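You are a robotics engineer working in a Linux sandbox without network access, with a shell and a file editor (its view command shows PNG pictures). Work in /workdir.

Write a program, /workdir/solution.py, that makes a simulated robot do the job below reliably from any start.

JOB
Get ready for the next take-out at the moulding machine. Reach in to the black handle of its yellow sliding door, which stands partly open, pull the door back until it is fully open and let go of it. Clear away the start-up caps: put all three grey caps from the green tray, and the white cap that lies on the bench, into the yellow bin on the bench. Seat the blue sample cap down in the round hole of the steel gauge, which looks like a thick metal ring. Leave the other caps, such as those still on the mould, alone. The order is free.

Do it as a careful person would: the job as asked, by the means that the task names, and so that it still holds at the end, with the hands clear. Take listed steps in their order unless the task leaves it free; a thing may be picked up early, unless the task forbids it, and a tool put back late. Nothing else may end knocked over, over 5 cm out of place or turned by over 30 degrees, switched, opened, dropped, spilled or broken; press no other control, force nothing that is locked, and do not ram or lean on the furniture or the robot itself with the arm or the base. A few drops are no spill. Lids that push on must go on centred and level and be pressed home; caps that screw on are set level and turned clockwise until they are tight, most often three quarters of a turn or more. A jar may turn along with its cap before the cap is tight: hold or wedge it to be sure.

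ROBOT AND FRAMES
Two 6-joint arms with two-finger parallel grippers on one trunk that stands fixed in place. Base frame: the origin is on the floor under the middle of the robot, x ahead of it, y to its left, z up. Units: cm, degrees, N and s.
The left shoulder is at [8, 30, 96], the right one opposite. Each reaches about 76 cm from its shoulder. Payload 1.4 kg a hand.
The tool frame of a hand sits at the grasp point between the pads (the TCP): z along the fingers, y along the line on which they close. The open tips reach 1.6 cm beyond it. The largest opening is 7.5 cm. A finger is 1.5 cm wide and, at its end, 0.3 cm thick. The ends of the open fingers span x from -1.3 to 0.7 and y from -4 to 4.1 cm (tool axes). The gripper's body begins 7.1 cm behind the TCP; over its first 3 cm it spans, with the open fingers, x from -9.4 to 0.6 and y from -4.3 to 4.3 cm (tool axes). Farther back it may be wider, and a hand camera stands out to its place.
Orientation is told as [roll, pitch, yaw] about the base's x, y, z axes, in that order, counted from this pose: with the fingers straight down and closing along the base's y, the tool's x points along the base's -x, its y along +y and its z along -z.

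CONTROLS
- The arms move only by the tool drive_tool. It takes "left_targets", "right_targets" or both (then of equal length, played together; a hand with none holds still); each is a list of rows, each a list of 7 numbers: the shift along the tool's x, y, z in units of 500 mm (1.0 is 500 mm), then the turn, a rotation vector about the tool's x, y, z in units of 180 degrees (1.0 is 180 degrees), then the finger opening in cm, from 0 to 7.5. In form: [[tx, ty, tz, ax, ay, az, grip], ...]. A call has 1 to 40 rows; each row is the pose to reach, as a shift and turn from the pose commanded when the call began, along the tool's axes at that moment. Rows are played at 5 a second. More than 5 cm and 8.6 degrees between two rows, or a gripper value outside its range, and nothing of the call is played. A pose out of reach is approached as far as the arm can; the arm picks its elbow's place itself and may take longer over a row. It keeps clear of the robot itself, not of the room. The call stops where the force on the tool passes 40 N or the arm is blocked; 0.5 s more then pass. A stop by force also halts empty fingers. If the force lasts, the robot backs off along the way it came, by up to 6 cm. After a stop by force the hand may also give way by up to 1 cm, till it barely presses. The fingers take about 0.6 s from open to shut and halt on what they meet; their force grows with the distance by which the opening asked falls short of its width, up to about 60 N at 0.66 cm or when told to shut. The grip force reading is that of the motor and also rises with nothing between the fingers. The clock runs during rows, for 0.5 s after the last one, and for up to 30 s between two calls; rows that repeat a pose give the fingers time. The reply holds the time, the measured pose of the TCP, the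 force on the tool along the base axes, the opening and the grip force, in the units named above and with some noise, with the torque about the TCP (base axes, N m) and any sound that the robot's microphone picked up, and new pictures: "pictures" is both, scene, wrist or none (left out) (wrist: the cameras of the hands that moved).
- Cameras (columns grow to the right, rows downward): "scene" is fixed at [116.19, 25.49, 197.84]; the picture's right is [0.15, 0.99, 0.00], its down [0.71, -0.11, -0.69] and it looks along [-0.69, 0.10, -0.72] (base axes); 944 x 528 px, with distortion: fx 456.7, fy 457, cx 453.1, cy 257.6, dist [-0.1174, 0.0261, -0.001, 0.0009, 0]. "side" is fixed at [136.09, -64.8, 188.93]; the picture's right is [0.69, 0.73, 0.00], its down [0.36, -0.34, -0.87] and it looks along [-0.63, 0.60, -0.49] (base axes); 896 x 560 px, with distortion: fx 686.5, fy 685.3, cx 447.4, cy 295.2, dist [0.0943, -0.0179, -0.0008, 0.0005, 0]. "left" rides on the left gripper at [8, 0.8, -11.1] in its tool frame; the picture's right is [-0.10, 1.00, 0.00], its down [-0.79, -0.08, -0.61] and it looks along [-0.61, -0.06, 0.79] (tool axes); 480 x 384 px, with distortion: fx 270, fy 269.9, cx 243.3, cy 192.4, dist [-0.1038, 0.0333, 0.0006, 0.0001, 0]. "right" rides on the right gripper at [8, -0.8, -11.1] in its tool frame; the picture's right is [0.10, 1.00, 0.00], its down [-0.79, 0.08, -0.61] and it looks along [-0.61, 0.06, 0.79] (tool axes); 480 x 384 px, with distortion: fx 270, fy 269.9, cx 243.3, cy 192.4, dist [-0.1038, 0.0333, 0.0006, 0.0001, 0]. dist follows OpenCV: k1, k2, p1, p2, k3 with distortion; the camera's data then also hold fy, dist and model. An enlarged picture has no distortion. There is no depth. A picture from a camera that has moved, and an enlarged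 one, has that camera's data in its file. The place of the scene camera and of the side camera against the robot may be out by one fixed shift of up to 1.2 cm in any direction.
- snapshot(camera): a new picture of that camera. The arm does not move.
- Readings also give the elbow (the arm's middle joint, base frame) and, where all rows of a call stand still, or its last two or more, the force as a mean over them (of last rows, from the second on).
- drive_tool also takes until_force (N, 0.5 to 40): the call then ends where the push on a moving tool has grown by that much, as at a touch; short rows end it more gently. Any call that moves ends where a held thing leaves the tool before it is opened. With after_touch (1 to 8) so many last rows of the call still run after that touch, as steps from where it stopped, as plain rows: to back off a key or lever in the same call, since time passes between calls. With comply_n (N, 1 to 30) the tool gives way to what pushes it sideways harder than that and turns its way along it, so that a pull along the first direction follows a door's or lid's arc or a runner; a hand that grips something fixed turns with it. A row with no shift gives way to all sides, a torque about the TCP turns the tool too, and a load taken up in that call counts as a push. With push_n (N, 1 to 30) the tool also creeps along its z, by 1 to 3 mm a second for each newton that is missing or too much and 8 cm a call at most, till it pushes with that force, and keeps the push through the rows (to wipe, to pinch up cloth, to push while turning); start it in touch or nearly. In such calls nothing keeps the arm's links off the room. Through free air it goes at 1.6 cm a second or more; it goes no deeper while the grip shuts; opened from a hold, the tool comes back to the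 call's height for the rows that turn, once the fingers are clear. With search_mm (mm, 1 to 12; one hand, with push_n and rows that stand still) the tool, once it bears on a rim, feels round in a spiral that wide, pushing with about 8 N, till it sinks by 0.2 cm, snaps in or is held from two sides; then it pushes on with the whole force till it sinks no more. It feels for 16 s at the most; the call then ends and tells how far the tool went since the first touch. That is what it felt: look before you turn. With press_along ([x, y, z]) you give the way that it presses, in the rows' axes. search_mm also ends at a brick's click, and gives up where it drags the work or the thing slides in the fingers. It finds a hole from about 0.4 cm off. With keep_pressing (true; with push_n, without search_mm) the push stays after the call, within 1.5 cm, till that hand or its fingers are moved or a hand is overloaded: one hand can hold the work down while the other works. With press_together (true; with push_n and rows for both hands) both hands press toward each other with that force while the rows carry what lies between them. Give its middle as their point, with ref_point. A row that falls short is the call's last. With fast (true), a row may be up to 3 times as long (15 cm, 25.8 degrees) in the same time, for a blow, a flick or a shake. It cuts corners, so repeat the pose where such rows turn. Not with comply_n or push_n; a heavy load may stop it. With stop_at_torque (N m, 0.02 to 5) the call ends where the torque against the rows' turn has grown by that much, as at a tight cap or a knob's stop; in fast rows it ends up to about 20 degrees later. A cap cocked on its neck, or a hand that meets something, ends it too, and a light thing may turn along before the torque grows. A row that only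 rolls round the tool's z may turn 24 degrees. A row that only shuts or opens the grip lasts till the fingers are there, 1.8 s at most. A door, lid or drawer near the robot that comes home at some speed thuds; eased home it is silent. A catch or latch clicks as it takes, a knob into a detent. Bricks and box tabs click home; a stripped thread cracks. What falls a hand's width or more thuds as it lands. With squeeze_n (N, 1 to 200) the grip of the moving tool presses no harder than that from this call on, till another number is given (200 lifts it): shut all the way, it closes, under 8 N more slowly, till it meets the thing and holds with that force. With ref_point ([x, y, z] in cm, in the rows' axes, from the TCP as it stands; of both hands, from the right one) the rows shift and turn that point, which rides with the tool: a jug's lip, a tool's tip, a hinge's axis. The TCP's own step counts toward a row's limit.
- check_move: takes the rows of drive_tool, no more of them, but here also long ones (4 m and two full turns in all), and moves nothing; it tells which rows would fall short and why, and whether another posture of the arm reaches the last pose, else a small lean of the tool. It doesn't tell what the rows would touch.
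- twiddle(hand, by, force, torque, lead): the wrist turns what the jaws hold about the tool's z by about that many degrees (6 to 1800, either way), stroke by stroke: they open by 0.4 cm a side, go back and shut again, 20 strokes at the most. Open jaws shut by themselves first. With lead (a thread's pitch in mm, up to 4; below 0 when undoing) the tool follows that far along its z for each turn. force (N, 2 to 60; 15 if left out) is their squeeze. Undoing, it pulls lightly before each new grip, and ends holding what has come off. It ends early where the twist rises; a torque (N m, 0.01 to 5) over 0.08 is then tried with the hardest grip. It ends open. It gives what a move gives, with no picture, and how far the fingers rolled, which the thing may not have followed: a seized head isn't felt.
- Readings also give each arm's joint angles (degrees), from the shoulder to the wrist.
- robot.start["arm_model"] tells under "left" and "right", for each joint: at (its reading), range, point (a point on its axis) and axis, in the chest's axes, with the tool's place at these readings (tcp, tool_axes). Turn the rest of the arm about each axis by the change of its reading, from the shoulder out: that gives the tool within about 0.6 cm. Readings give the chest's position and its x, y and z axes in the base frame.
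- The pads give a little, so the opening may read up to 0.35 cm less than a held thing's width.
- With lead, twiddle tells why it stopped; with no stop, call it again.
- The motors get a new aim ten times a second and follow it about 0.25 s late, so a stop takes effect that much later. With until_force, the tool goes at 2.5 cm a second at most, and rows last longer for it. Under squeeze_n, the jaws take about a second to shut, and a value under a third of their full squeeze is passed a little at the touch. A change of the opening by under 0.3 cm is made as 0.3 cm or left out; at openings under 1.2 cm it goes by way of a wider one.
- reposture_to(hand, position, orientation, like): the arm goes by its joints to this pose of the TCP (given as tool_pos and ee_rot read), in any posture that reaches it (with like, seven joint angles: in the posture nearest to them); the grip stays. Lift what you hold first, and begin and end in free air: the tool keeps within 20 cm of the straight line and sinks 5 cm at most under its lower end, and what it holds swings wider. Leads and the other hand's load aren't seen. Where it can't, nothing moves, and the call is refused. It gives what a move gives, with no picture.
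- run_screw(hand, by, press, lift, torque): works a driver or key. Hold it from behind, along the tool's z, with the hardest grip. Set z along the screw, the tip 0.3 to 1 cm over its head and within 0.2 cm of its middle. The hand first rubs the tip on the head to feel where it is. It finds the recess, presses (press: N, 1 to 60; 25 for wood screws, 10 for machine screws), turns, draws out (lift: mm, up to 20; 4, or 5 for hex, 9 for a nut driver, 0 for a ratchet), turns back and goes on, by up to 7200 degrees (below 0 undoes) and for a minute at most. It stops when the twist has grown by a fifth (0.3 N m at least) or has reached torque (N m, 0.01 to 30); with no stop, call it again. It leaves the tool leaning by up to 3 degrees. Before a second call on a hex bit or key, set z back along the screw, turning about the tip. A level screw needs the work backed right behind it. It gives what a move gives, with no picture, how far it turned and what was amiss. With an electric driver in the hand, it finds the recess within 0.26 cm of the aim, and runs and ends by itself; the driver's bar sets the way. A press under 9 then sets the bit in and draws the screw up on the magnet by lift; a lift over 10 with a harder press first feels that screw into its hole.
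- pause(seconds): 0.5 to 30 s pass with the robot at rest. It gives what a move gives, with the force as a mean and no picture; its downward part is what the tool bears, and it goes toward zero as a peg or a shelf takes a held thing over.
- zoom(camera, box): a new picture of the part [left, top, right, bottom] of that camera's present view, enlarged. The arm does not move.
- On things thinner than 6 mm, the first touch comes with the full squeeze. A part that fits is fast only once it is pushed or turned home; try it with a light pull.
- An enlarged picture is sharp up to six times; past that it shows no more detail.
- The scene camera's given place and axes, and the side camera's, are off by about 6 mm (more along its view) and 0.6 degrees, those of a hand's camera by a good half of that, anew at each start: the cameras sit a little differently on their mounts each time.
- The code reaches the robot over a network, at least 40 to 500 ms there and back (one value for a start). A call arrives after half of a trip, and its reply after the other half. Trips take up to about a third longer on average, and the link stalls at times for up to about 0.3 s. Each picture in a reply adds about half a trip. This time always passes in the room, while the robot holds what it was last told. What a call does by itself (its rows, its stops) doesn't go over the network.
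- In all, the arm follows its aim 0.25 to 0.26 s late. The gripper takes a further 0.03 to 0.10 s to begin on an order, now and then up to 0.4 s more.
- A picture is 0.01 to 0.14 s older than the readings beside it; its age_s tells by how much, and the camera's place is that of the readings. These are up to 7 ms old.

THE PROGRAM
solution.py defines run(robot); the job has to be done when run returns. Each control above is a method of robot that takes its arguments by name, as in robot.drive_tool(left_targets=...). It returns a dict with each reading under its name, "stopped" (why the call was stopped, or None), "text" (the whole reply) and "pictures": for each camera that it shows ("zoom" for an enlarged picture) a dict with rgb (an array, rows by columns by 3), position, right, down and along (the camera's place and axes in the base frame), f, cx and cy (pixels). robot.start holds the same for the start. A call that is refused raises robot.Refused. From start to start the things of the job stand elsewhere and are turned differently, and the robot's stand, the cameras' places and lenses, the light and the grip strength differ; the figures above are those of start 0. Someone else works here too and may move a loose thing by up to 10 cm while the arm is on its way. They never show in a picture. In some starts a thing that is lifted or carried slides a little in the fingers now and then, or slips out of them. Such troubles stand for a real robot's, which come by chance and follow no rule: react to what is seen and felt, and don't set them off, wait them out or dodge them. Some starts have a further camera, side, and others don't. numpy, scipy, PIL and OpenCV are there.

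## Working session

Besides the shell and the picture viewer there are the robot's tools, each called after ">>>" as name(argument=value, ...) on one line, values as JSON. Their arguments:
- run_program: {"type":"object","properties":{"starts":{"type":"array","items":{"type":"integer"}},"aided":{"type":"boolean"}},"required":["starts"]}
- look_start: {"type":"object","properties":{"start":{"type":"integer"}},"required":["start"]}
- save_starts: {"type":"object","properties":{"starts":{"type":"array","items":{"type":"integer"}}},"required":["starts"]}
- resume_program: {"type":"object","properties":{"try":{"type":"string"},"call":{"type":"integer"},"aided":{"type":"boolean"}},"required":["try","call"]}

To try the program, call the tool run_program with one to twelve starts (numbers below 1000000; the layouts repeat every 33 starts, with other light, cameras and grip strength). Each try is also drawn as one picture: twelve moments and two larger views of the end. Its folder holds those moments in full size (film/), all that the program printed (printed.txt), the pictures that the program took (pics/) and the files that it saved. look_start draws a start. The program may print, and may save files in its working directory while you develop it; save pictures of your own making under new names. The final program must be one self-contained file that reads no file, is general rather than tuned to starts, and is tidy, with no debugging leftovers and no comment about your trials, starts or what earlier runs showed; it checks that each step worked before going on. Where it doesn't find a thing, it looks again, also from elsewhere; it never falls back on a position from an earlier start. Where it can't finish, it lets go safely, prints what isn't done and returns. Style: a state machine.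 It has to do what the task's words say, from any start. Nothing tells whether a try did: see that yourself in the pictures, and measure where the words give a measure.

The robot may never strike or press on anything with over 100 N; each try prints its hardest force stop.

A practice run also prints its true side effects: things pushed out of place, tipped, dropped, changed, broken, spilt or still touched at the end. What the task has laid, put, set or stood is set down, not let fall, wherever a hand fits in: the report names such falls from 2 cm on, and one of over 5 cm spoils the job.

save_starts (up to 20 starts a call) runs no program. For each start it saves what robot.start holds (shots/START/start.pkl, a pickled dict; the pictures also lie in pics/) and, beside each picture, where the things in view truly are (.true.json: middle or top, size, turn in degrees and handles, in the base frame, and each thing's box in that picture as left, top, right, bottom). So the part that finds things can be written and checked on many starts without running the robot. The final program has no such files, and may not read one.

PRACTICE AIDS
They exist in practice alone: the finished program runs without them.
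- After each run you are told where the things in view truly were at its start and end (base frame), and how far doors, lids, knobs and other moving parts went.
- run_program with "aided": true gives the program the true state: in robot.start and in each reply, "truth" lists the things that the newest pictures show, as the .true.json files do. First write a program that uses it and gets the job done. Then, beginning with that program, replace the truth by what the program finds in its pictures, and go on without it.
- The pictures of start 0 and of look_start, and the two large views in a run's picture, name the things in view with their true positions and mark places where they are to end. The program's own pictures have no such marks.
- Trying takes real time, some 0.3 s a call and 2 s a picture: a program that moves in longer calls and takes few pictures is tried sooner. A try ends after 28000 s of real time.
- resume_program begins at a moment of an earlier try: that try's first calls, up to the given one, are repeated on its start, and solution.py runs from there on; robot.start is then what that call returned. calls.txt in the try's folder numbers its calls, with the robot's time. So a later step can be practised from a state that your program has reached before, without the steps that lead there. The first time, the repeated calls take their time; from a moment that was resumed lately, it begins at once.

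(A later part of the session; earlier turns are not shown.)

```bash
cd /workdir; cat parts/3_door* parts/4_scene*
```

```text
# ----------------------------------------------------------------------------- the door

class Door(Frame):
    """The sliding door.  Its frame has the base's axes and lies in the middle of the handle's bar."""

    HEIGHT = 122.2                                      # of the bar's middle above the floor
    FACE, FRONT, WINDOW = 5.1, 6.3, -10.8               # y of the yellow face; x of its front edge and of the window
    BOTTOM, SILL, LINTEL = -39.6, -13.0, 35.6           # z of the door's lower edge and of the window's edges
    HANDLE = np.array([[0, FACE, -11.6], [0, 0, -8.4], [0, 0, 8.4], [0, FACE, 11.6]])
    RADIUS, THICKNESS = 1.55, 0.4
    RANGE = (5.0, 33.0, HEIGHT - 2.5), (90.0, 80.0, HEIGHT + 2.5)
    WALL = 3.0                                          # y beyond which everything counts as machine

    def __init__(self, belief):
        super().__init__(belief, pose(self.RANGE[1]))
        self.shape, self.found = None, False

    @property
    def wall(self):
        return self.place[1] + self.WALL

    @classmethod
    def borders(cls, step):
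        """Points along the borders of the yellow face, and their outward normals."""
        lines = (((cls.FRONT, cls.BOTTOM + 2), (cls.FRONT, cls.LINTEL), (1, 0)),
                 ((cls.WINDOW, cls.SILL + 2), (cls.WINDOW, cls.LINTEL - 2), (-1, 0)),
                 ((cls.WINDOW - 2, cls.SILL), (cls.WINDOW - 25, cls.SILL), (0, 1)),
                 ((cls.WINDOW - 2, cls.LINTEL), (cls.WINDOW - 15, cls.LINTEL), (0, -1)),
                 ((cls.FRONT - 2, cls.BOTTOM), (cls.FRONT - 17, cls.BOTTOM), (0, -1)))
        rows = np.vstack([np.linspace((*a, *normal), (*b, *normal), int(length(np.subtract(b, a)) / step) + 1)
                          for a, b, normal in lines])
        return np.insert(rows[:, :2], 1, cls.FACE, 1), np.insert(rows[:, 2:], 1, 0, 1)

    @classmethod
    def spine(cls, step):
        """Points along the middle of the handle, and its direction at each."""
        pieces = [(np.linspace(a, b, int(length(b - a) / step) + 2)[1:-1], (b - a) / length(b - a))
                  for a, b in zip(cls.HANDLE, cls.HANDLE[1:])]
        return np.vstack([points for points, _ in pieces]), np.vstack([points * 0 + way for points, way in pieces])

    def outline(self, eye):
        """The edges of the yellow paint, as seen from a point in the door's frame."""
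        points, normals = self.borders(1.2)
        points[:, 1] += self.THICKNESS * (((eye - points) * normals).sum(1) > 0)
        sight = (eye - points) / length(eye - points)[:, None]
        spine, along = self.spine(0.7)
        open_view = length(np.cross(spine - points[:, None], sight[:, None])).min(1) > self.RADIUS + 0.5
        rows = [np.c_[points, np.cross(normals, (0, 1, 0)), normals][open_view]]
        aside = np.cross(along, eye - spine)
        aside /= length(aside)[:, None]
        for normals in (aside, -aside):
            points = spine - self.RADIUS * normals
            behind = eye + (points - eye) * ((self.FACE - eye[1]) / (points[:, 1] - eye[1]))[:, None]
            sight = (eye - points) / length(eye - points)[:, None]
            alone = length(np.cross(spine - points[:, None], sight[:, None])).min(1) > self.RADIUS - 0.1
            rows.append(np.c_[points, along, normals][alone & (behind[:, 0] < self.FRONT - 0.4) & (behind[:, 0] > self.WINDOW + 0.4)])
        rows = np.vstack(rows)
        return Edges([np.c_[rows, np.tile((0, PAINT), (len(rows), 1))]])

    def seek(self, view):
        """The handle's place at which the picture best shows the door's pattern of yellow; None if it does not."""
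        paint = tint(view.image, "yellow") * ramp(view.image.max(-1), 50, 90) * 2 - 1
        layers = np.dstack([cv2.GaussianBlur(paint, (0, 0), 1.5) * view.free, view.free])
        (points, normals), spine = self.borders(4.0), self.spine(1.5)[0]
        probes = np.vstack([points + k * normals for k in (-0.6, -1.5, -4.0, 0.6, 1.8, 4.5)] + [spine])
        signs = np.r_[np.repeat((1, 1, 1, -1, -1, -1), len(points)), np.full(len(spine), -3)]

        def cost(places):
            seen = sample(layers, view.project(places[:, None] + probes))
            return -(seen[..., 0] @ signs) / np.maximum(seen[..., 1] @ np.abs(signs) + 20, 130)

        at, least = search(cost, *self.RANGE, 4800, 7)
        return at if least < -0.45 else None

    def fit(self, view):
        """Follow the edges from the present pose; tells whether they fit."""
        fit = Fit(view, [self])
        for reach in (2.5, 1.0):
            self.shape = self.outline(place(view.camera.pose) - self.place)
            fit.refine(reach * view.scale(self.place), 4)
        good = fit.quality[self] > 0.68 and fit.share[self] > 0.25
        fit.keep() if good else fit.undo()
        return good

    def observe(self, view):
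        """Find the door in a picture of a hand's camera, first where it was; tells whether it is seen."""
        self.loosen(1.0)
        if self.found and self.fit(view):
            return True
        at, last = self.seek(view), self.pose
        if at is not None:
            self.reset(pose(at), 6.0)
            if self.fit(view):
                self.found = True
                return True
            self.reset(last, 1.0)
        return False

    def clearance(self, points):
        """Distance of points from the machine's side and from the handle."""
        x, y, z = np.moveaxis(points - self.place.astype(points.dtype), -1, 0)
        handle = np.sqrt(x ** 2 + np.minimum(y, 0) ** 2 + np.maximum(np.abs(z) - 11, 0) ** 2) - self.RADIUS
        return np.minimum(self.WALL - y, handle)


# ----------------------------------------------------------------------------- what is where

GOOD_FIT, SURE_FIT = 0.58, 0.7          # enough to follow a thing, and enough to believe in a new one
SHAPES = {"tray": TRAY, "bin": BIN, "gauge": GAUGE}
BALL = np.vstack([np.eye(3), -np.eye(3), block((-0.6, 0.6), (-0.6, 0.6), (-0.6, 0.6))])


class Find(NamedTuple):
    """Where a shape appears in a picture, whether that is sure, and how well it fits."""
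    pose: np.ndarray
    sure: bool
    score: float


class Scene:
    """The things on the bench and the true poses of hands and cameras, as the pictures show them."""

    def __init__(self, start, arms):
        self.belief, self.arms, self.things, self.held = Belief(), arms, [], None
        self.door = Door(self.belief)
        self.hands = {side: Hand(self.belief, arms[side]) for side in SIDES}
        self.cameras = {}
        for name, picture in start["pictures"].items():
            if name in SIDES:
                mount = inverse(arms[name].pose) @ camera_pose(picture)
                self.cameras[name] = Frame(self.belief, mount, 0.3, 0.35, parent=self.hands[name])
            else:
                self.cameras[name] = Frame(self.belief, camera_pose(picture), 0.9, 0.5)
        self.trial = Thing(self.belief, "trial", CAP, pose())
        self.calibrated, self.most_in_bin = set(), 0

    def all(self, kind):
        return [thing for thing in self.things if thing.kind == kind and not thing.lost]

    def one(self, kind):
        return next(iter(self.all(kind)), None)

    def standing(self):
        return [thing for thing in self.things if not thing.lost]

    def floor_at(self, point):
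        """The height at which a cap stands at this place."""
        under = [thing for thing in self.all("tray") + self.all("bin") + self.all("gauge")
                 if thing.holds(point, -thing.shape.wall - 1.0)]
        return BENCH + (under[0].shape.floor if under else 0.0)

    def perched(self, point):
        """Whether a cap at this place would be in or on the gauge or on a wall, so that its height and tilt are open."""
        return any(thing.shape.aside(carry(inverse(thing.pose), point[None]))[0] < CAP.corner - 0.6
                   for thing in self.all("tray") + self.all("gauge"))

    def sample_rise(self):
        """How far the blue cap stands above the floor of the gauge's hole; infinite unless it is in the hole."""
        gauge, blue = self.one("gauge"), self.one("blue")
        if not (gauge and blue and length((blue.place - gauge.place)[:2]) < 0.6 and tilt(blue.pose) < 7):
            return np.inf
        rise = blue.place[2] - gauge.place[2] - GAUGE.floor
        return rise if rise < GAUGE.height - GAUGE.floor - 0.5 else np.inf

    def view(self, name, picture):
        """Wrap a new picture and mask the robot in it."""
        view = View(picture, self.cameras[name])
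        if name in SIDES:
            self.arms[name].note(camera_pose(picture) @ inverse(self.cameras[name].nominal))
            self.hands[name].forget_play()
            if name not in self.calibrated and "dist" in picture:
                self.calibrate(name, view)
        for side, hand in self.hands.items():
            for part in hand_parts(hand.arm.gap, camera=side != name):
                view.hide(carry(hand.pose, part), 0.2 if side == name else 1.5)
            if side != name:
                for centre, radius in zip(hand.links_at(hand.arm.joints), LINK_RADIUS):
                    view.hide(centre + radius * BALL, 1.0)
        return view

    def calibrate(self, side, view):
        """Find how the camera sits on the hand, from the outlines of the fingers."""
        self.trial.kind, self.trial.shape = "fingers", finger_edges(self.arms[side].gap)
        self.trial.reset(pose(), parent=self.hands[side])
        fit = Fit(view, [self.trial]).refine(18)
        if fit.quality[self.trial] > 0.65:
            fit.keep()
            self.calibrated.add(side)
        else:
            fit.undo()

    def observe(self, view, focus=None):
        """Update everything from a view.  The place of the thing in focus is taken from this view alone."""
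        eye = view.camera.pose
        area = np.array(WORK_AREA)
        if view.camera.parent:
            reach = min(45.0, 3.2 * (eye[2, 3] - BENCH))
            area = np.clip(np.repeat(place(eye)[:2], 2) + reach * np.array([-1, 1, -1, 1]),
                           np.repeat(area[0::2], 2), np.repeat(area[1::2], 2))
        area[3] = min(area[3], self.door.wall - 2)
        for thing in self.things:
            thing.seen = False
        if self.held:
            self.observe_held(view)
        if focus:
            focus.loosen((0.7, 0.7, 0), (0, 0, 0 if focus.shape.round else 2))
        self.observe_boxes(view, area)
        if min(area[1] - area[0], area[3] - area[2]) > 10:
            self.observe_rounds(view, area)

    def observe_held(self, view):
        """Fit the cap in the hand, which may have slid there, and then mask it."""
        cap = self.held
        if view.camera.parent is cap.parent:
            cap.loosen((0.3, 0.1, 0.3), (4, 8, 0))
            fit = Fit(view, [cap]).refine(20)
            cap.seen = fit.quality[cap] > GOOD_FIT and fit.share[cap] > 0.3
            fit.keep() if cap.seen else fit.undo()
        view.hide(carry(cap.pose, CAP_POINTS), 0.15 if cap.seen else 0.8)

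    def observe_boxes(self, view, area):
        sightings = {}
        for kind, shape in (("tray", TRAY), ("bin", BIN)):
            if view.camera.pose[2, 3] > BENCH + shape.height + 14 and (T := find_box(view, shape, COLOURS[kind], area)) is not None:
                self.claim(view, kind, [T], sightings)
        self.absorb(view, sightings, self.all("tray") + self.all("bin"))

    def claim(self, view, kind, guesses, sightings):
        """Take the best find at rough poses for the only thing of its kind, unless that plainly stands elsewhere."""
        finds = [self.confirm(view, kind, T) for T in guesses + [thing.pose for thing in self.all(kind)]]
        find = max(filter(None, finds), key=lambda find: find.score, default=None)
        thing = next((thing for thing in self.things if thing.kind == kind), None)
        if find and find.sure and not thing:
            thing = self.add(kind, find.pose)
        if find and thing and length(thing.place - place(find.pose)) < (3.5 if not find.sure else 99 if thing.lost else 15):
            flipped = axes(find.pose)[:, 0] @ axes(thing.pose)[:, 0] < 0
            sightings[thing] = find._replace(pose=find.pose @ pose(axes=spin(2, 180 * flipped)))

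    def observe_rounds(self, view, area):
        gauges, caps = find_rounds(view, area)
        sightings, finds, binned, taken = {}, [], [], []
        gauges = [xy for xy in gauges if not any(box.holds((*xy, 0), 2.0) for box in self.all("tray") + self.all("bin"))]
        self.claim(view, "gauge", [pose((*xy, BENCH)) for xy in gauges[:3]], sightings)
        rings = [place(find.pose) for find in sightings.values()] or [gauge.place for gauge in self.all("gauge")]
        caps = [pose((*xy, self.floor_at((*xy, 0)))) for xy in caps] + [cap.pose for cap in self.all("plain") + self.all("blue")]
        caps = [self.confirm(view, "plain", T) for T in caps]
        for find in sorted(filter(None, caps), key=lambda find: -find.score):
            at, colour = place(find.pose), cap_colour(view, find.pose)
            if colour and all(length(at - other) > 4.8 for other in taken + rings * (colour == "plain")):
                taken.append(at)
                if colour == "plain" and any(box.holds(at) for box in self.all("bin")):
                    binned.append(at)
                else:
                    finds.append((colour, find))
        self.pair_caps(view, finds, sightings)
        self.absorb(view, sightings, self.all("gauge") + self.all("plain") + self.all("blue"))
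        self.note_binned(binned)

    def pair_caps(self, view, finds, sightings):
        """Tell which known cap each find is: the one at its place, else one that has left its place, else a new one."""
        def at_its_place(cap, colour, find):
            return length(cap.place - place(find.pose)) < 2.8

        def has_left(cap, colour, find):
            return cap.kind == colour and find.sure and (
                cap.lost or length(cap.place - place(find.pose)) < 15 and self.in_plain_sight(view, cap))

        for matches in (at_its_place, has_left):
            while pairs := [(length(cap.place - place(find.pose)), k, n)
                            for k, (colour, find) in enumerate(finds) for n, cap in enumerate(self.things)
                            if cap.kind in ("plain", "blue") and cap not in sightings and matches(cap, colour, find)]:
                _, k, n = min(pairs)
                colour, sightings[self.things[n]] = finds.pop(k)
                if colour == "blue":            # glare can hide the blue, but nothing feigns it
                    self.things[n].kind = colour
        for colour, find in finds:
            if find.sure:
                sightings[self.add(colour, find.pose)] = find

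    def note_binned(self, places):
        """Move the caps known to be in the bin to where caps are seen there."""
        caps = self.all("binned")
        self.most_in_bin = max(self.most_in_bin, len(places))
        while places and caps:
            _, k, n = min((length(cap.place - at), k, n) for k, at in enumerate(places) for n, cap in enumerate(caps))
            self.leave_in_bin(caps.pop(n), places.pop(k))
        for at in places:
            self.leave_in_bin(self.add("binned", pose(at)), at)

    def leave_in_bin(self, cap, at):
        box = self.one("bin")
        cap.kind, cap.lost = "binned", False
        cap.reset(inverse(box.pose) @ pose((*at[:2], BENCH + BIN.floor)), parent=box)

    def take(self, cap, side, aside):
        """A hand has shut on a cap, which now lies so far aside along the closing line."""
        hand = self.hands[side].pose
        own = inverse(hand) @ pose(cap.place, spin(2, np.degrees(np.arctan2(-hand[0, 1], hand[1, 1]))))
        own[1, 3] = aside
        cap.reset(own, parent=self.hands[side])
        self.things.remove(cap)
        self.held = cap

    def let_go(self, side):
        """The cap has left the hand; it is expected right below."""
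        cap, self.held = self.held, None
        middle = carry(self.hands[side].pose @ cap.own, MIDDLE)[0]
        self.things.append(cap)
        self.put(cap, pose(middle), 1.0)
        return cap

    def add(self, kind, T):
        thing = Thing(self.belief, kind, SHAPES.get(kind, CAP), T)
        self.things.append(thing)
        self.put(thing, T, 3.0)
        return thing

    def put(self, thing, T, spread):
        """Forget where a thing was: it stands at about this pose."""
        heading = 0.0 if thing.shape.round else np.degrees(np.arctan2(T[1, 0], T[0, 0]))
        height = self.floor_at(place(T)) if thing.shape is CAP else BENCH
        thing.reset(pose((T[0, 3], T[1, 3], height), spin(2, heading)),
                    (spread, spread, 0.05), (0, 0, 0 if thing.shape.round else 3 * spread))
        if thing.shape is CAP and self.perched(place(T)):
            thing.loosen((0, 0, 1.2), (10, 10, 0))
        thing.lost = False

    def in_plain_sight(self, view, thing):
        """Whether this view would surely show the thing at its place."""
        sight = place(view.camera.pose) - thing.place - thing.shape.height * UP
        rim = visible_edges(view, thing, self.standing())[thing.shape.kinds == RIM]
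        return sight[2] > 0.35 * length(sight) and rim.mean() > (0.75 if thing.shape.round else 0.45)

    def confirm(self, view, kind, T):
        """Fit a thing of this kind to the edges near a rough pose; None if it does not fit."""
        shape = SHAPES.get(kind, CAP)
        sight = place(view.camera.pose) - place(T) - shape.height * UP
        if sight[2] < 0.27 * length(sight):
            return None
        self.trial.kind, self.trial.shape = kind, shape
        self.trial.reset(T, (1.0, 1.0, 0.15), (0, 0, 0 if shape.round else 3))
        if shape is CAP and self.perched(place(T)):
            self.trial.loosen((0, 0, 1.2), (10, 10, 0))
        reach = np.clip((0.3 if shape.round else 0.8) * view.scale(place(T)), 1, 12)
        others = [thing for thing in self.standing() if thing.shape is not shape and thing.shape.height >= shape.height]
        fit = Fit(view, [self.trial], others).refine(reach, 4)
        seen = inverse(view.camera.pose) @ self.trial.pose
        fit.undo()
        quality, share = fit.quality[self.trial], fit.share[self.trial] / (1.0 if shape.round else 0.7)
        if quality < GOOD_FIT or share < 0.45:
            return None
        sure = quality > SURE_FIT and share > 0.7 and sight[2] > 0.5 * length(sight)
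        return Find(view.camera.pose @ seen, sure, quality + 0.5 * fit.footing[self.trial])

    def absorb(self, view, sightings, expected):
        """Fit the sighted things, and the others expected in view, all together with the camera."""
        fresh = set()
        for thing, find in list(sightings.items()):
            fit = Fit(view, [thing]).seed({thing: find.pose})
            moved = fit.surprise() > 16
            fit.undo()
            if thing.lost or moved and find.sure:
                self.put(thing, find.pose, 3.0)
                fresh.add(thing)
            elif moved:
                del sightings[thing]
        things = list(sightings) + [thing for thing in expected if thing not in sightings]
        while things:
            fit = Fit(view, things, self.standing())
            seeds = {thing: find.pose for thing, find in sightings.items() if thing in things}
            fit = fit.seed(seeds).refine(5, 5) if seeds else fit.refine(25)
            poor = [thing for thing in things if fit.quality[thing] < GOOD_FIT or fit.share[thing] < 0.2]
            if not any(fit.share[thing] for thing in poor):
                fit.keep()
                things = [thing for thing in things if thing not in poor]
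                break
            fit.undo()
            for thing in poor:
                if thing in sightings and sightings[thing].sure and thing not in fresh:
                    self.put(thing, sightings[thing].pose, 3.0)
                    fresh.add(thing)
                else:
                    things.remove(thing)
        for thing in things:
            thing.seen, thing.sightings = True, thing.sightings + 1
        for thing in expected:
            if not thing.seen and thing not in sightings and self.in_plain_sight(view, thing):
                thing.lost = True
```

```bash
cd /workdir; sed -n 85,212p parts/2_vision.py
```

```text
    def joints_for(self, T):
        """What the joints read when the hand is at T."""
        turns, shift = self.errors()
        return solve_arm(self.side, shifted(T @ inverse(self.own), -shift)) - turns

    @property
    def pose(self):
        return self.pose_at(self.arm.joints)

    def slots(self):
        return np.r_[self.slot, self.offsets, self.play, self.stand]

    def forget_play(self):
        self.belief.forget(self.play)
        self.belief.cov[self.play, self.play] = self.PLAY ** 2


COLOURS = {"tray": "green", "bin": "yellow", "blue": "blue"}


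class Thing(Frame):
    """Something with a shape; its frame lies in the middle of its underside."""

    def __init__(self, belief, kind, shape, *args, **kwargs):
        super().__init__(belief, *args, **kwargs)
        self.kind, self.shape = kind, shape
        self.lost = False       # a camera should have seen it at its place, and did not
        self.seen = False       # the newest picture showed it
        self.fallen = False     # it slipped from a hand, and may lie either way up
        self.sightings = 0

    @property
    def colour(self):
        return COLOURS.get(self.kind)

    def holds(self, point, margin=0.0):
        """Whether a point lies within the outer wall, seen from above."""
        return self.shape.beyond(carry(inverse(self.pose), np.atleast_2d(point)))[0] < margin


# ----------------------------------------------------------------------------- pictures

def camera_pose(picture):
    return pose(picture["position"], Rotation.from_matrix(
        np.c_[picture["right"], picture["down"], picture["along"]]).as_matrix())


def sample(image, pixels):
    """Values of an image at pixel places of any array shape; zero outside."""
    grid = pixels.astype(np.float32).reshape(-1, pixels.shape[-2], 2)
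    return cv2.remap(image, grid, None, cv2.INTER_LINEAR).reshape(pixels.shape[:-1] + image.shape[2:])


def ramp(value, low, high):
    return np.clip((value - low) / (high - low), 0, 1)


def tint(rgb, colour):
    """How clearly pixels have a colour, from 0 to 1."""
    red, green, blue = np.moveaxis(np.log(rgb + 8), -1, 0)
    if colour == "yellow":
        return ramp(green - blue, 0.3, 0.6) * ramp(red - green, -0.2, -0.05)
    if colour == "green":
        return ramp(green - red, 0.2, 0.45) * ramp(green - blue, 0.0, 0.15)
    return ramp(blue - red, 0.4, 0.7) * ramp(blue - green, 0.15, 0.35)


def grain(image, blur, weak):
    """The direction of the edges at each pixel, as a vector at twice its angle; short where they are weak."""
    soft = np.sqrt(image)
    gx, gy = cv2.Sobel(soft, -1, 1, 0, scale=1 / 8), cv2.Sobel(soft, -1, 0, 1, scale=1 / 8)
    tensor = np.stack([(gx * gx - gy * gy).sum(-1), (2 * gx * gy).sum(-1), (gx * gx + gy * gy).sum(-1)], -1)
    tensor = cv2.GaussianBlur(tensor, (0, 0), blur)
    return tensor[..., :2] / (tensor[..., 2:] + weak)


class View:
    """A picture with its camera, and a mask of the parts that the robot does not hide."""

    def __init__(self, picture, camera):
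        self.camera = camera
        self.focal = np.array([picture["f"], picture.get("fy", picture["f"])], float)
        self.centre = np.array([picture["cx"], picture["cy"]], float)
        self.lens = np.array(picture.get("dist", np.zeros(5)), float)
        self.image = cv2.GaussianBlur(np.asarray(picture["rgb"], np.float32), (0, 0), 0.8)
        self.grain = grain(self.image, 1.0, 0.01)
        self.free = np.ones(self.image.shape[:2], np.float32)

    def project(self, points):
        """Pixel places of points in the base frame; far outside for points behind the camera."""
        local = carry(inverse(self.camera.pose), points)
        depth = np.maximum(local[..., 2], 0.05)
        x, y = local[..., 0] / depth, local[..., 1] / depth
        k1, k2, p1, p2, _ = self.lens
        r2 = np.minimum(x * x + y * y, 2.5)
        gain = 1 + r2 * (k1 + r2 * k2)
        bent = np.stack([x * gain + p1 * 2 * np.clip(x * y, -2, 2) + p2 * (r2 + 2 * np.minimum(x * x, 2.5)),
                         y * gain + p2 * 2 * np.clip(x * y, -2, 2) + p1 * (r2 + 2 * np.minimum(y * y, 2.5))], -1)
        return np.clip(bent * self.focal + self.centre, -9000, 9000)

    def scale(self, point):
        """Pixels to the centimetre at a point."""
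        return self.focal[0] / length(point - place(self.camera.pose))

    def shows(self, points):
        return sample(self.free, self.project(points)) > 0.99

    def hide(self, corners, margin):
        """Mask a convex piece, widened by a margin in cm."""
        if (carry(inverse(self.camera.pose), corners)[:, 2] > 0.5).all():
            hull = cv2.convexHull(np.round(self.project(corners)).astype(np.int32))
            cv2.fillConvexPoly(self.free, hull, 0)
            cv2.polylines(self.free, [hull], True, 0, int(2 * margin * self.scale(corners.mean(0))) + 1)

    def from_above(self, height, area, cell):
        """The picture and its mask, laid out on a level plane: rows along x, columns along y."""
        x, y = np.meshgrid(np.arange(area[0], area[1], cell), np.arange(area[2], area[3], cell), indexing="ij")
        pixels = self.project(np.stack([x, y, np.full_like(x, height)], -1))
        return sample(self.image, pixels), (sample(self.free, pixels) > 0.99).astype(np.float32)


# ----------------------------------------------------------------------------- finding things

class Plan:
    """The directions of a picture's edges and its colours, as if all lay on one level plane."""

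    def __init__(self, view, height, area, cell):
        image, free = view.from_above(height, area, cell / 2)
```

```bash
cd /workdir; cat parts/5_arm.py parts/6_plan.py
```

```text
# ----------------------------------------------------------------------------- driving an arm

FRICTION_LAG = np.array([0.15, 0.65, 0.48, 0.25, 0.35, 0.27])     # degrees by which each joint trails its aim


class Arm:
    """One arm: its readings, and moves along joint paths that make up for the joints' friction."""

    def __init__(self, robot, side):
        self.robot, self.side = robot, side
        self.read(robot.start)
        self.aim, self.aim_known, self.grip = self.pose, False, float(np.clip(self.gap, 0, WIDEST))
        self.lag, self.bias = FRICTION_LAG.copy(), np.zeros(6)

    def read(self, reply):
        self.reply, side = reply, self.side
        turned = Rotation.from_euler("xyz", reply[f"{side}_ee_rot"], degrees=True).as_matrix()
        self.gap, self.force = reply[f"{side}_finger_gap"], np.array(reply[f"{side}_wrist_force"])
        read = reply[f"{side}_joint angles"]
        sign = -1 if side == "left" else 1
        self.joints = np.array([sign * read[0], read[1], read[3], read[4], sign * (90 - read[5]), sign * read[6]])
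        self.note(pose(reply[f"{side}_tool_pos"], turned @ FINGERS_DOWN))

    def note(self, T):
        """Take a newly read pose, which tells the joints' angles more finely than their own readings."""
        fine = solve_arm(self.side, T)
        self.pose, self.joints = T, fine if np.abs(fine - self.joints).max() < 1.5 else self.joints

    def anchor(self):
        """In free air, command the present pose outright, so that the aim is known exactly again."""
        astray = length(place(self.aim) - place(self.pose)) > 2.5 or length(turn_between(self.aim, self.pose)) > 0.1
        if astray or not self.aim_known:
            reply, side, here = self.reply, self.side, self.pose
            try:
                self.read(self.robot.reposture_to(hand=side, position=list(reply[f"{side}_tool_pos"]),
                                                  orientation=list(reply[f"{side}_ee_rot"]),
                                                  like=list(reply[f"{side}_joint angles"])))
                self.aim, self.aim_known = here, True
            except self.robot.Refused:
                pass

    def drive(self, aims, grip=None, **options):
        """Play one row for each aim; tells whether all were played."""
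        self.grip = self.grip if grip is None else grip
        for first in range(0, len(aims), 40):
            part = np.array(aims[first:first + 40])
            rows = np.c_[place(inverse(self.aim) @ part) / 50, turn_between(self.aim, part) / np.pi,
                         np.full(len(part), self.grip)]
            self.read(self.robot.drive_tool(**{f"{self.side}_targets": rows.tolist()}, **options))
            if self.reply["stopped"]:
                self.aim, self.aim_known = self.pose, False
                return False
            self.aim = part[-1]
        return True

    def follow(self, legs, step=3.0, grip=None, free=True):
        """Go along legs (joint paths), easing in and out of each, by at most step cm a row."""
        path = [self.joints]
        for leg in legs:
            leg = np.vstack([path[-1], leg])
            poses = tool_pose(self.side, leg)
            way = np.r_[0, np.cumsum(np.maximum(length(np.diff(place(poses), axis=0)) / step,
                                                length(turn_between(poses[:-1], poses[1:])) / 0.1) + 1e-6)]
            shares = np.linspace(0, 1, int(1.3 * way[-1]) + 2)[1:]
            shares = (shares + shares ** 2 * (3 - 2 * shares)) / 2
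            path += list(np.stack([np.interp(shares * way[-1], way, column) for column in leg.T], 1))
        sense, joints = np.zeros(6), []
        for before, after in zip(path, path[1:]):
            sense = np.clip(sense + (after - before) / 0.12, -1, 1)
            joints.append(np.clip(after + self.bias + sense * self.lag, JOINT_LOW - 1, JOINT_HIGH + 1))
        aims = list(tool_pose(self.side, np.array(joints)))
        ease = length(place(aims[0]) - place(self.aim)) / 4 + length(turn_between(self.aim, aims[0])) / 0.13
        aims = list(between(self.aim, aims[0], np.linspace(0, 1, int(ease) + 2)[1:-1])) + aims if ease > 1 else aims
        done = self.drive(aims + aims[-1:], grip)
        if done and free and self.aim_known:
            short = np.clip(path[-1] - self.joints, -0.5, 0.5) * (np.abs(sense) == 1)
            self.bias = np.clip(self.bias + 0.15 * short, -0.6, 0.6)
            self.lag = np.clip(self.lag + 0.15 * short * sense, 0.3 * FRICTION_LAG, 2 * FRICTION_LAG)
        return done

    def relax(self):
        """Take the aim back to where the hand is, so that it no longer presses on anything."""
        way = length(place(self.pose) - place(self.aim)) / 0.6 + length(turn_between(self.aim, self.pose)) / 0.03
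        self.drive(list(between(self.aim, self.pose, np.linspace(0, 1, int(way) + 2)[1:])))

    def open(self, gap):
        self.drive([self.aim] * 4, gap)

    def shut(self, squeeze):
        self.drive([self.aim] * 5, 0.0, squeeze_n=squeeze)


# ----------------------------------------------------------------------------- planning

FAR = 5.0                                                   # clearances are not told apart beyond this
STAND = (18.5, 44.0, 89.5)                                  # how far the robot's own stand reaches in x, y and z
PAD = np.array([0.0, 0.0, 0.8])                             # the point between the pads that takes hold of a cap
SHAFT = (0.0, 2.5, 5.0, 8.0, 11.5)                          # heights passed on the way out of the bin
PARK = {"left": np.array([0.0, -10, 80, 60, 0, 0]), "right": np.array([-50.0, -10, 80, 60, 0, 0])}     # joint angles
HANDLE_OPENING = 6.0
DOOR_TRAVEL = 36.0                                          # the pull for which the arm's reach is planned

# The cap enters the gauge canted, low edge first.  That edge draws the gauge along a little, which centres the two,
# while the cap is turned level.  Each stage: the cant, and how far the edge is past the bore's wall and over the top.
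SEATING = ((18, -0.8, 0.9), (18, -0.8, -0.55), (18, 0.4, -0.55), (9, 0.9, -0.6), (0, 1.4, -0.7), (0, 0.3, -1.45))


class Grip(NamedTuple):
    """A way to hold a cap."""
    opening: float      # before taking hold
    released: float     # the opening that lets go
    aside: float        # of the cap's middle from the pads, along the closing line
    depth: float        # of the pads below the cap's rim
    squeeze: float
    gaps: tuple         # the readings between which the fingers hold the cap

    def pose(self, at, heading, lean):
        """The hand's pose on a cap that stands at a place."""
        R = hand_axes(heading, lean)
        return pose(at + (CAP.height - self.depth) * UP - self.aside * R[..., 1] - R @ PAD, R)


PINCHES = [Grip(2.2, 1.5, aside, 0.6, 20.0, (0.1, 1.4)) for aside in (2.75, -2.75)]      # by the wall
CLASP = Grip(WIDEST, 6.5, 0.0, 0.6, 20.0, (4.8, 6.2))                                     # round the outside
HIGH_CLASP = CLASP._replace(released=7.2, depth=0.1, squeeze=28.0)                        # leaves the lower part free


def search(cost, low, high, count=1200, rounds=5):
    """The cheapest point of a box and its cost, by sampling that closes in on the best few."""
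    rng, low, high = np.random.default_rng(0), np.array(low, float), np.array(high, float)
    points = rng.uniform(low, high, (count, len(low)))
    costs = cost(points)
    for k in range(rounds):
        best = np.argsort(costs)[:16 // (k + 1) + 1]
        near = np.repeat(points[best], count // 4 // len(best), 0)
        near = np.clip(near + rng.normal(size=near.shape) * (high - low) * 0.08 * 0.6 ** k, low, high)
        points, costs = np.vstack([points[best], near]), np.r_[costs[best], cost(near)]
    return points[costs.argmin()], costs.min()


def lack(value, wanted):
    """The square of the share by which a value falls short of what is wanted."""
    return np.maximum(1 - value / wanted, 0) ** 2


class Planner:
    """Finds poses and ways for one arm that it reaches and that keep clear of everything."""

    def __init__(self, scene, side):
        self.scene, self.side, self.hand = scene, side, scene.hands[side]
        self.other, self.joints = SIDES[side == "left"], self.hand.joints_for

    def lifted(self, T, rise):
        """Poses straight above the given ones, leaning further forward where the arm needs it to reach."""
        outward = (place(T) - SHOULDER[self.side]) * (1, 1, 0)
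        hinge = np.cross(outward / length(outward)[..., None], UP)
        tries = np.array([pose(place(T) + np.multiply.outer(rise, UP), turn(hinge * np.radians(extra)) @ axes(T))
                          for extra in (0, 3, 6, 10, 15, 22, 30)])
        room = np.minimum(joint_room(self.joints(tries)), 3)
        return np.take_along_axis(tries, room.argmax(0)[None, ..., None, None], 0)[0]

    def line(self, poses):
        """The joint path of straight ways from the hand through poses; None if it leaves the reach."""
        stops = [self.hand.pose, *poses]
        path = self.joints(np.vstack([between(a, b, np.linspace(0, 1, int(length(place(b) - place(a))) + 3)[1:])
                                      for a, b in zip(stops, stops[1:])]))
        return np.clip(path, JOINT_LOW, JOINT_HIGH) if joint_room(path).min() > -2.5 else None

    def point_room(self, points, skip=()):
        """Least distance of each row of points from the things, the machine and the robot's stand."""
        points = points.astype(np.float32)
        x, y, z = np.moveaxis(points, -1, 0)
        room = np.minimum(np.maximum(np.maximum(x - STAND[0], np.abs(y) - STAND[1]), z - STAND[2]), FAR)
        room = np.minimum(room, self.scene.door.clearance(points))
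        for thing in self.scene.standing():
            if thing not in skip:
                (cx, cy, cz), span = thing.place, length(thing.shape.half) + FAR
                near = (z < cz + thing.shape.height + FAR) & (np.abs(x - cx) < span) & (np.abs(y - cy) < span)
                local = carry(inverse(thing.pose).astype(np.float32), points[near])
                harmless = 0.7 * (thing.kind == "binned")
                room[near] = np.minimum(room[near], thing.shape.clearance(local) + harmless)
        return room.min(-1)

    def link_room(self, q):
        """Least distance of the arm's links from the machine, the bench things and the other, parked arm."""
        balls = self.hand.links_at(q)
        room = np.minimum(balls[..., 2] - (BENCH + TRAY.height), self.scene.door.clearance(balls))
        for box in self.scene.all("bin"):
            room = np.minimum(room, BIN.clearance(carry(inverse(box.pose), balls)))
        theirs = np.vstack([link_balls(self.other, PARK[self.other]),
                            carry(tool_pose(self.other, PARK[self.other]), np.array([[-3, 0, -4.0]]))])
        room = np.minimum(room, length(balls[..., None, :] - theirs).min(-1) - 12)
        return np.minimum((room - LINK_RADIUS).min(-1), FAR)

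    def room(self, T, gap, held=None, skip=()):
        """Clearance of the arm at hand poses, with a cap at the pose `held` in the hand; below zero out of reach."""
        q = self.joints(T)
        room = np.full(len(T), -9.0)
        ok = joint_room(q) > 0
        if ok.any():
            points = carry(T[ok], hand_points(round(gap * 2) / 2))
            room[ok] = np.minimum.reduce([self.point_room(points, skip), self.link_room(q[ok]),
                                          points[..., 2].min(-1) - BENCH + 0.3])
            if held is not None:
                points = carry(T[ok] @ held, CAP_POINTS)
                room[ok] = np.minimum.reduce([room[ok], self.point_room(points, skip) + 0.5,
                                              points[..., 2].min(-1) - BENCH + 0.6])
        return room

    def strain(self, T):
        """A cost for postures near the limits of the joints; very high beyond them."""
        q = self.joints(T)
        room = joint_room(q)
        return np.where(room > 1.5, 2 * lack(room, 16) + 6 * lack(room, 5) + (q[:, 4] / 60) ** 2 + (q[:, 5] / 110) ** 2, 500)

    def route(self, goal, gap, held=None, skip=()):
        """Legs of a clear way from the present pose to a goal, going over things where needed; None if there is none."""
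        here = self.hand.pose
        ends = self.room(np.array([here, goal]), gap, held, skip)
        best = (-np.inf, None)
        rises = sorted(((a, b) for a in (0, 3, 6, 10, 15) for b in (0, 3, 6, 10, 15)), key=sum)
        for detour in (False, True):
            for first, last in rises:
                up, down = self.lifted(here, float(first)), self.lifted(goal, float(last))
                stops = [self.hand.arm.joints, self.joints(up), self.joints(down), self.joints(goal)]
                if detour:
                    stops.insert(2, np.r_[(stops[1][0] + stops[2][0]) / 2, 0, 85, 50, 0, 0])
                if joint_room(np.array(stops[1:])).min() < 0:
                    continue
                legs = [np.linspace(a, b, int(np.abs(b - a).max() / 1.5) + 3)[1:] for a, b in zip(stops, stops[1:])
                        if np.abs(b - a).max() > 0.6] or [stops[-1][None]]
                poses = self.hand.pose_at(np.vstack(legs))
                wanted = np.minimum.reduce([np.full(len(poses), 2.2)] + [
                    min(end, 2.2) - 0.3 + 0.25 * length((place(poses) - place(T))[:, :2]) for end, T in zip(ends, (here, goal))])
                spare = (self.room(poses, gap, held, skip) - wanted).min()
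                if spare >= 0:
                    return legs
                best = max(best, (spare, legs), key=lambda option: option[0])
        return best[1] if best[0] > -0.8 else None

    def lookout(self, point, gap, held=None, distance=27.0, aside=0.0):
        """A hand pose from which the camera sees a point well, as steeply as the reach allows."""
        mount = self.scene.cameras[self.side].own
        bearing = np.degrees(np.arctan2(*(point - SHOULDER[self.side])[1::-1]))

        def poses(x):
            R = hand_axes(x[:, 0], x[:, 1])
            sight = R @ (-np.sin(0.28), 0, np.cos(0.28))
            return pose(point - x[:, 2:] * sight - R @ place(mount), R)

        def cost(x):
            T = poses(x)
            return (self.strain(T) + 30 * lack(self.room(T, gap, held), 4.5) + (x[:, 1] / 25) ** 2
                    + ((x[:, 0] - bearing - aside) / 25) ** 2 + ((x[:, 2] - distance) / 6) ** 2)

        x, least = search(cost, (bearing - 60, -20, distance - 5), (bearing + 60, 50, distance + 25), 400, 3)
        return poses(x[None])[0] if least < 40 else None

    def grasp(self, cap, grip, lean=15.0, firmness=0.3, seat=None):
        """The cost, heading and lean of the best grasp on a cap; a hand that leans alike must also reach a seat."""
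        def ease(T, gap, skip):
            above = self.lifted(T, 4.5)
            return (self.strain(T) + self.strain(above)) / 2 + 60 * lack(self.room(T, gap, skip=skip), 1.3)

        def cost(x):
            total = ease(grip.pose(cap.place, x[:, 0], x[:, 1]), grip.opening, [cap]) + firmness * ((x[:, 1] - lean) / 10) ** 2
            if seat:
                total += ease(grip.pose(seat.place + 2.2 * UP, x[:, 2], x[:, 1]), 6.5, [cap, seat])
            return total

        x, least = search(cost, (-160, -25, -160), (160, 60, 160), 1200 if seat else 600, 4)
        return least, x[0], x[1]

    def rise_needed(self, points, margin):
        """How far each row of points has to go up to clear the bin's floor and everything else."""
        points = points.astype(np.float32)
        rise = BENCH + BIN.floor + margin / 2 - points[..., 2]
        for thing in self.scene.standing():
            keep, top = margin / 2 if thing.kind == "binned" else margin, thing.place[2] + thing.shape.height
            near = (points[..., 2] < top + keep) & (np.abs(points[..., :2] - thing.place[:2].astype(np.float32))
                                                    < length(thing.shape.half) + keep).all(-1)
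            aside = np.maximum(thing.shape.aside(carry(inverse(thing.pose).astype(np.float32), points[near])), 0)
            over = top + np.sqrt(np.maximum(keep ** 2 - aside ** 2, 0)) - points[near, 2]
            rise[near] = np.maximum(rise[near], np.where(aside < keep, over, -9))
        return rise.max(-1)

    def drop(self, held, gap, margin=1.0):
        """The cost and hand pose of the best way to set a held cap down in the bin, keeping a margin to its walls."""
        box, middle = self.scene.one("bin"), carry(held, MIDDLE)[0]
        bearing = np.degrees(np.arctan2(*(box.place - SHOULDER[self.side])[1::-1]))

        def poses(x):
            R = hand_axes(bearing + x[:, 2], x[:, 3]) @ spin(2, x[:, 4])
            T = pose(carry(box.pose, np.pad(x[:, :2], ((0, 0), (0, 1))) + MIDDLE + BIN.floor * UP) - R @ middle, R)
            ok, fall = joint_room(self.joints(shifted(T, 2 * UP))) > 0, np.full(len(x), 99.0)
            fall[ok] = np.maximum(self.rise_needed(carry(T[ok], hand_points(gap)), margin),
                                  self.rise_needed(carry(T[ok] @ held, CAP_POINTS), margin / 2))
            return shifted(T, fall[:, None] * UP), fall

        def cost(x):
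            T, fall = poses(x)
            total = 3 * fall + 8 * np.maximum(fall - 1.4, 0) + 15 * np.maximum(fall - 3.8, 0)
            total += (tilt(T @ held) / 40) ** 4 + 0.6 * (8 - length(x[:, :2])) + self.strain(T) / 2
            best = np.argsort(total)[:60]
            total += 200
            total[best] += (self.strain(self.lifted(T[best], SHAFT[-1])) / 2 - 200
                            + 60 * lack(self.link_room(self.joints(T[best])), 1.0)
                            + sum(60 * lack(self.room(self.lifted(T[best], rise), gap, held), 0.9 * margin) for rise in SHAFT[2:4]))
            return total

        reach = BIN.half - BIN.wall - CAP.half - 0.3
        x, least = search(cost, (*-reach, -45, 0, -90), (*reach, 45, 70, 90), 4800, 7)
        return least, poses(x[None])[0][0]

    def stand(self, held, gap, point, within):
        """A hand pose that stands a held cap on a free spot amid the known things, if possible within reach of a point."""
        scene = self.scene
        known = np.vstack([carry(thing.pose, thing.shape.plan) for thing in scene.standing() if thing.sightings > 1])
        bench = ConvexHull(known[:, :2]).equations

        def poses(x):
            at = np.c_[x[:, :2], [scene.floor_at((*xy, 0)) + 0.3 for xy in x[:, :2]]]
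            return pose(at, spin(2, x[:, 2])) @ inverse(held)

        def cost(x):
            T, at = poses(x), np.c_[x[:, :2], np.full(len(x), BENCH + 1.0)]
            inside = -(x[:, :2] @ bench[:, :2].T + bench[:, 2]).max(1)
            return (self.strain(T) + self.strain(self.lifted(T, 4.5)) + 60 * lack(self.room(T, gap, held), 1.0)
                    + 60 * lack(inside, 3.5) + 30 * lack(self.point_room(at[:, None]), FAR)
                    + np.maximum(length(at - point) - within, 0) / 2 + length(at - self.hand.place) / 15)

        x, least = search(cost, (*known.min(0)[:2], -180), (*known.max(0)[:2], 180), 1600, 5)
        return poses(x[None])[0] if least < 60 else None

    def seating(self, held, heading, way):
        """The hand's poses at the stages of seating a cap that has this heading, its low edge so far round from it."""
        top = pose(self.scene.one("gauge").place + GAUGE.height * UP, spin(2, heading + way))
        from_edge = pose((-CAP.corner, 0, 0), spin(2, -way)) @ inverse(held)
        return np.array([top @ pose((CAP.corner + past, 0, over), spin(1, cant)) @ from_edge for cant, past, over in SEATING])

    def seat(self, held):
        """The heading and way with which the arm best seats a held cap; None if it cannot."""
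        gauge = self.scene.one("gauge")

        def cost(x):
            stages = self.seating(held, x[:, 0], x[:, 1])
            drawn = carry(pose(gauge.place + UP, spin(2, x[:, 0] + x[:, 1])), GAUGE.plan[::4] + (1.5, 0, 0))
            return (np.mean([self.strain(T) for T in (*stages, self.lifted(stages[0], 2.5), self.lifted(stages[-1], 5.0))], 0)
                    + sum(30 * lack(self.room(T, HIGH_CLASP.released, skip=[gauge]), 1.2) for T in stages[[1, -1]])
                    + 3 * lack(self.point_room(drawn, [gauge]), 1.5) + 3 * np.cos(np.radians(x[:, 1])) ** 2)

        x, least = search(cost, (-180, -180), (180, 180), 800, 4)
        return x if least < 45 else None

    def press(self, cap):
        """The hand's pose with the tips of the shut fingers on the floor of a cap that is seated in the gauge."""
        def poses(x):
            R = hand_axes(x[:, 0], x[:, 1])
            return pose((*cap.place[:2], BENCH + GAUGE.floor + CAP.floor) - 1.6 * R[..., 2], R)

        def cost(x):
            return self.strain(poses(x)) + self.strain(self.lifted(poses(x), 6.0)) + (x[:, 1] / 15) ** 2

        return poses(search(cost, (-90, 0), (90, 50), 300, 3)[0][None])[0]

    def pull(self):
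        """The hand's pose on the door's handle, such that the arm can follow the door all the way; None if it cannot."""
        door = self.scene.door

        def poses(x):
            return pose(door.place + x[:, 2:] * UP, hand_axes(x[:, 0], x[:, 1])) @ pose((0, 0, 0.5))

        def cost(x):
            T = poses(x)
            stops = [shifted(T, (-back, 0, 0)) for back in np.linspace(0, DOOR_TRAVEL, 7)]
            stops = [shifted(T, -9 * T[:, :3, 2])] + stops + [shifted(stops[-2], -5 * T[:, :3, 2])]
            q = self.joints(np.array(stops))
            face = door.place[1] + door.FACE - carry(T, hand_points(HANDLE_OPENING))[..., 1].max(1)
            return (np.mean([self.strain(stop) for stop in stops], 0) + 30 * lack(self.link_room(q).min(0), 2.0)
                    + (np.diff(q[1:-1], axis=0) ** 2).sum((0, 2)) / 70 ** 2 + 30 * lack(face, 1.6)
                    + ((x[:, 0] - 65) / 40) ** 2 + ((x[:, 1] - 90) / 30) ** 2 + (x[:, 2] / 6) ** 2)

        x, least = search(cost, (5, 55, -5), (100, 120, 5), 800, 5)
        return poses(x[None])[0] if least < 45 else None

    def retreat(self):
        """The pose to which the opened hand backs off the handle: straight back, but for what the reach demands."""
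        def poses(x):
            return self.hand.pose @ pose(x[:, :3], turn(np.radians(x[:, 3:])))

        def cost(x):
            T = poses(x)
            return (self.strain(T) + 30 * lack(self.room(T, HANDLE_OPENING), 1.5)
                    + (((x - (0, 0, -7, 0, 0, 0)) / (1.5, 0.7, 2, 10, 10, 10)) ** 2).sum(1)
                    + (((self.joints(T) - self.hand.arm.joints) / 30) ** 2).sum(1))

        return poses(search(cost, (-3, -1.5, -8, -25, -25, -5), (3, 1.5, -5, 25, 25, 5), 400, 4)[0][None])[0]
```

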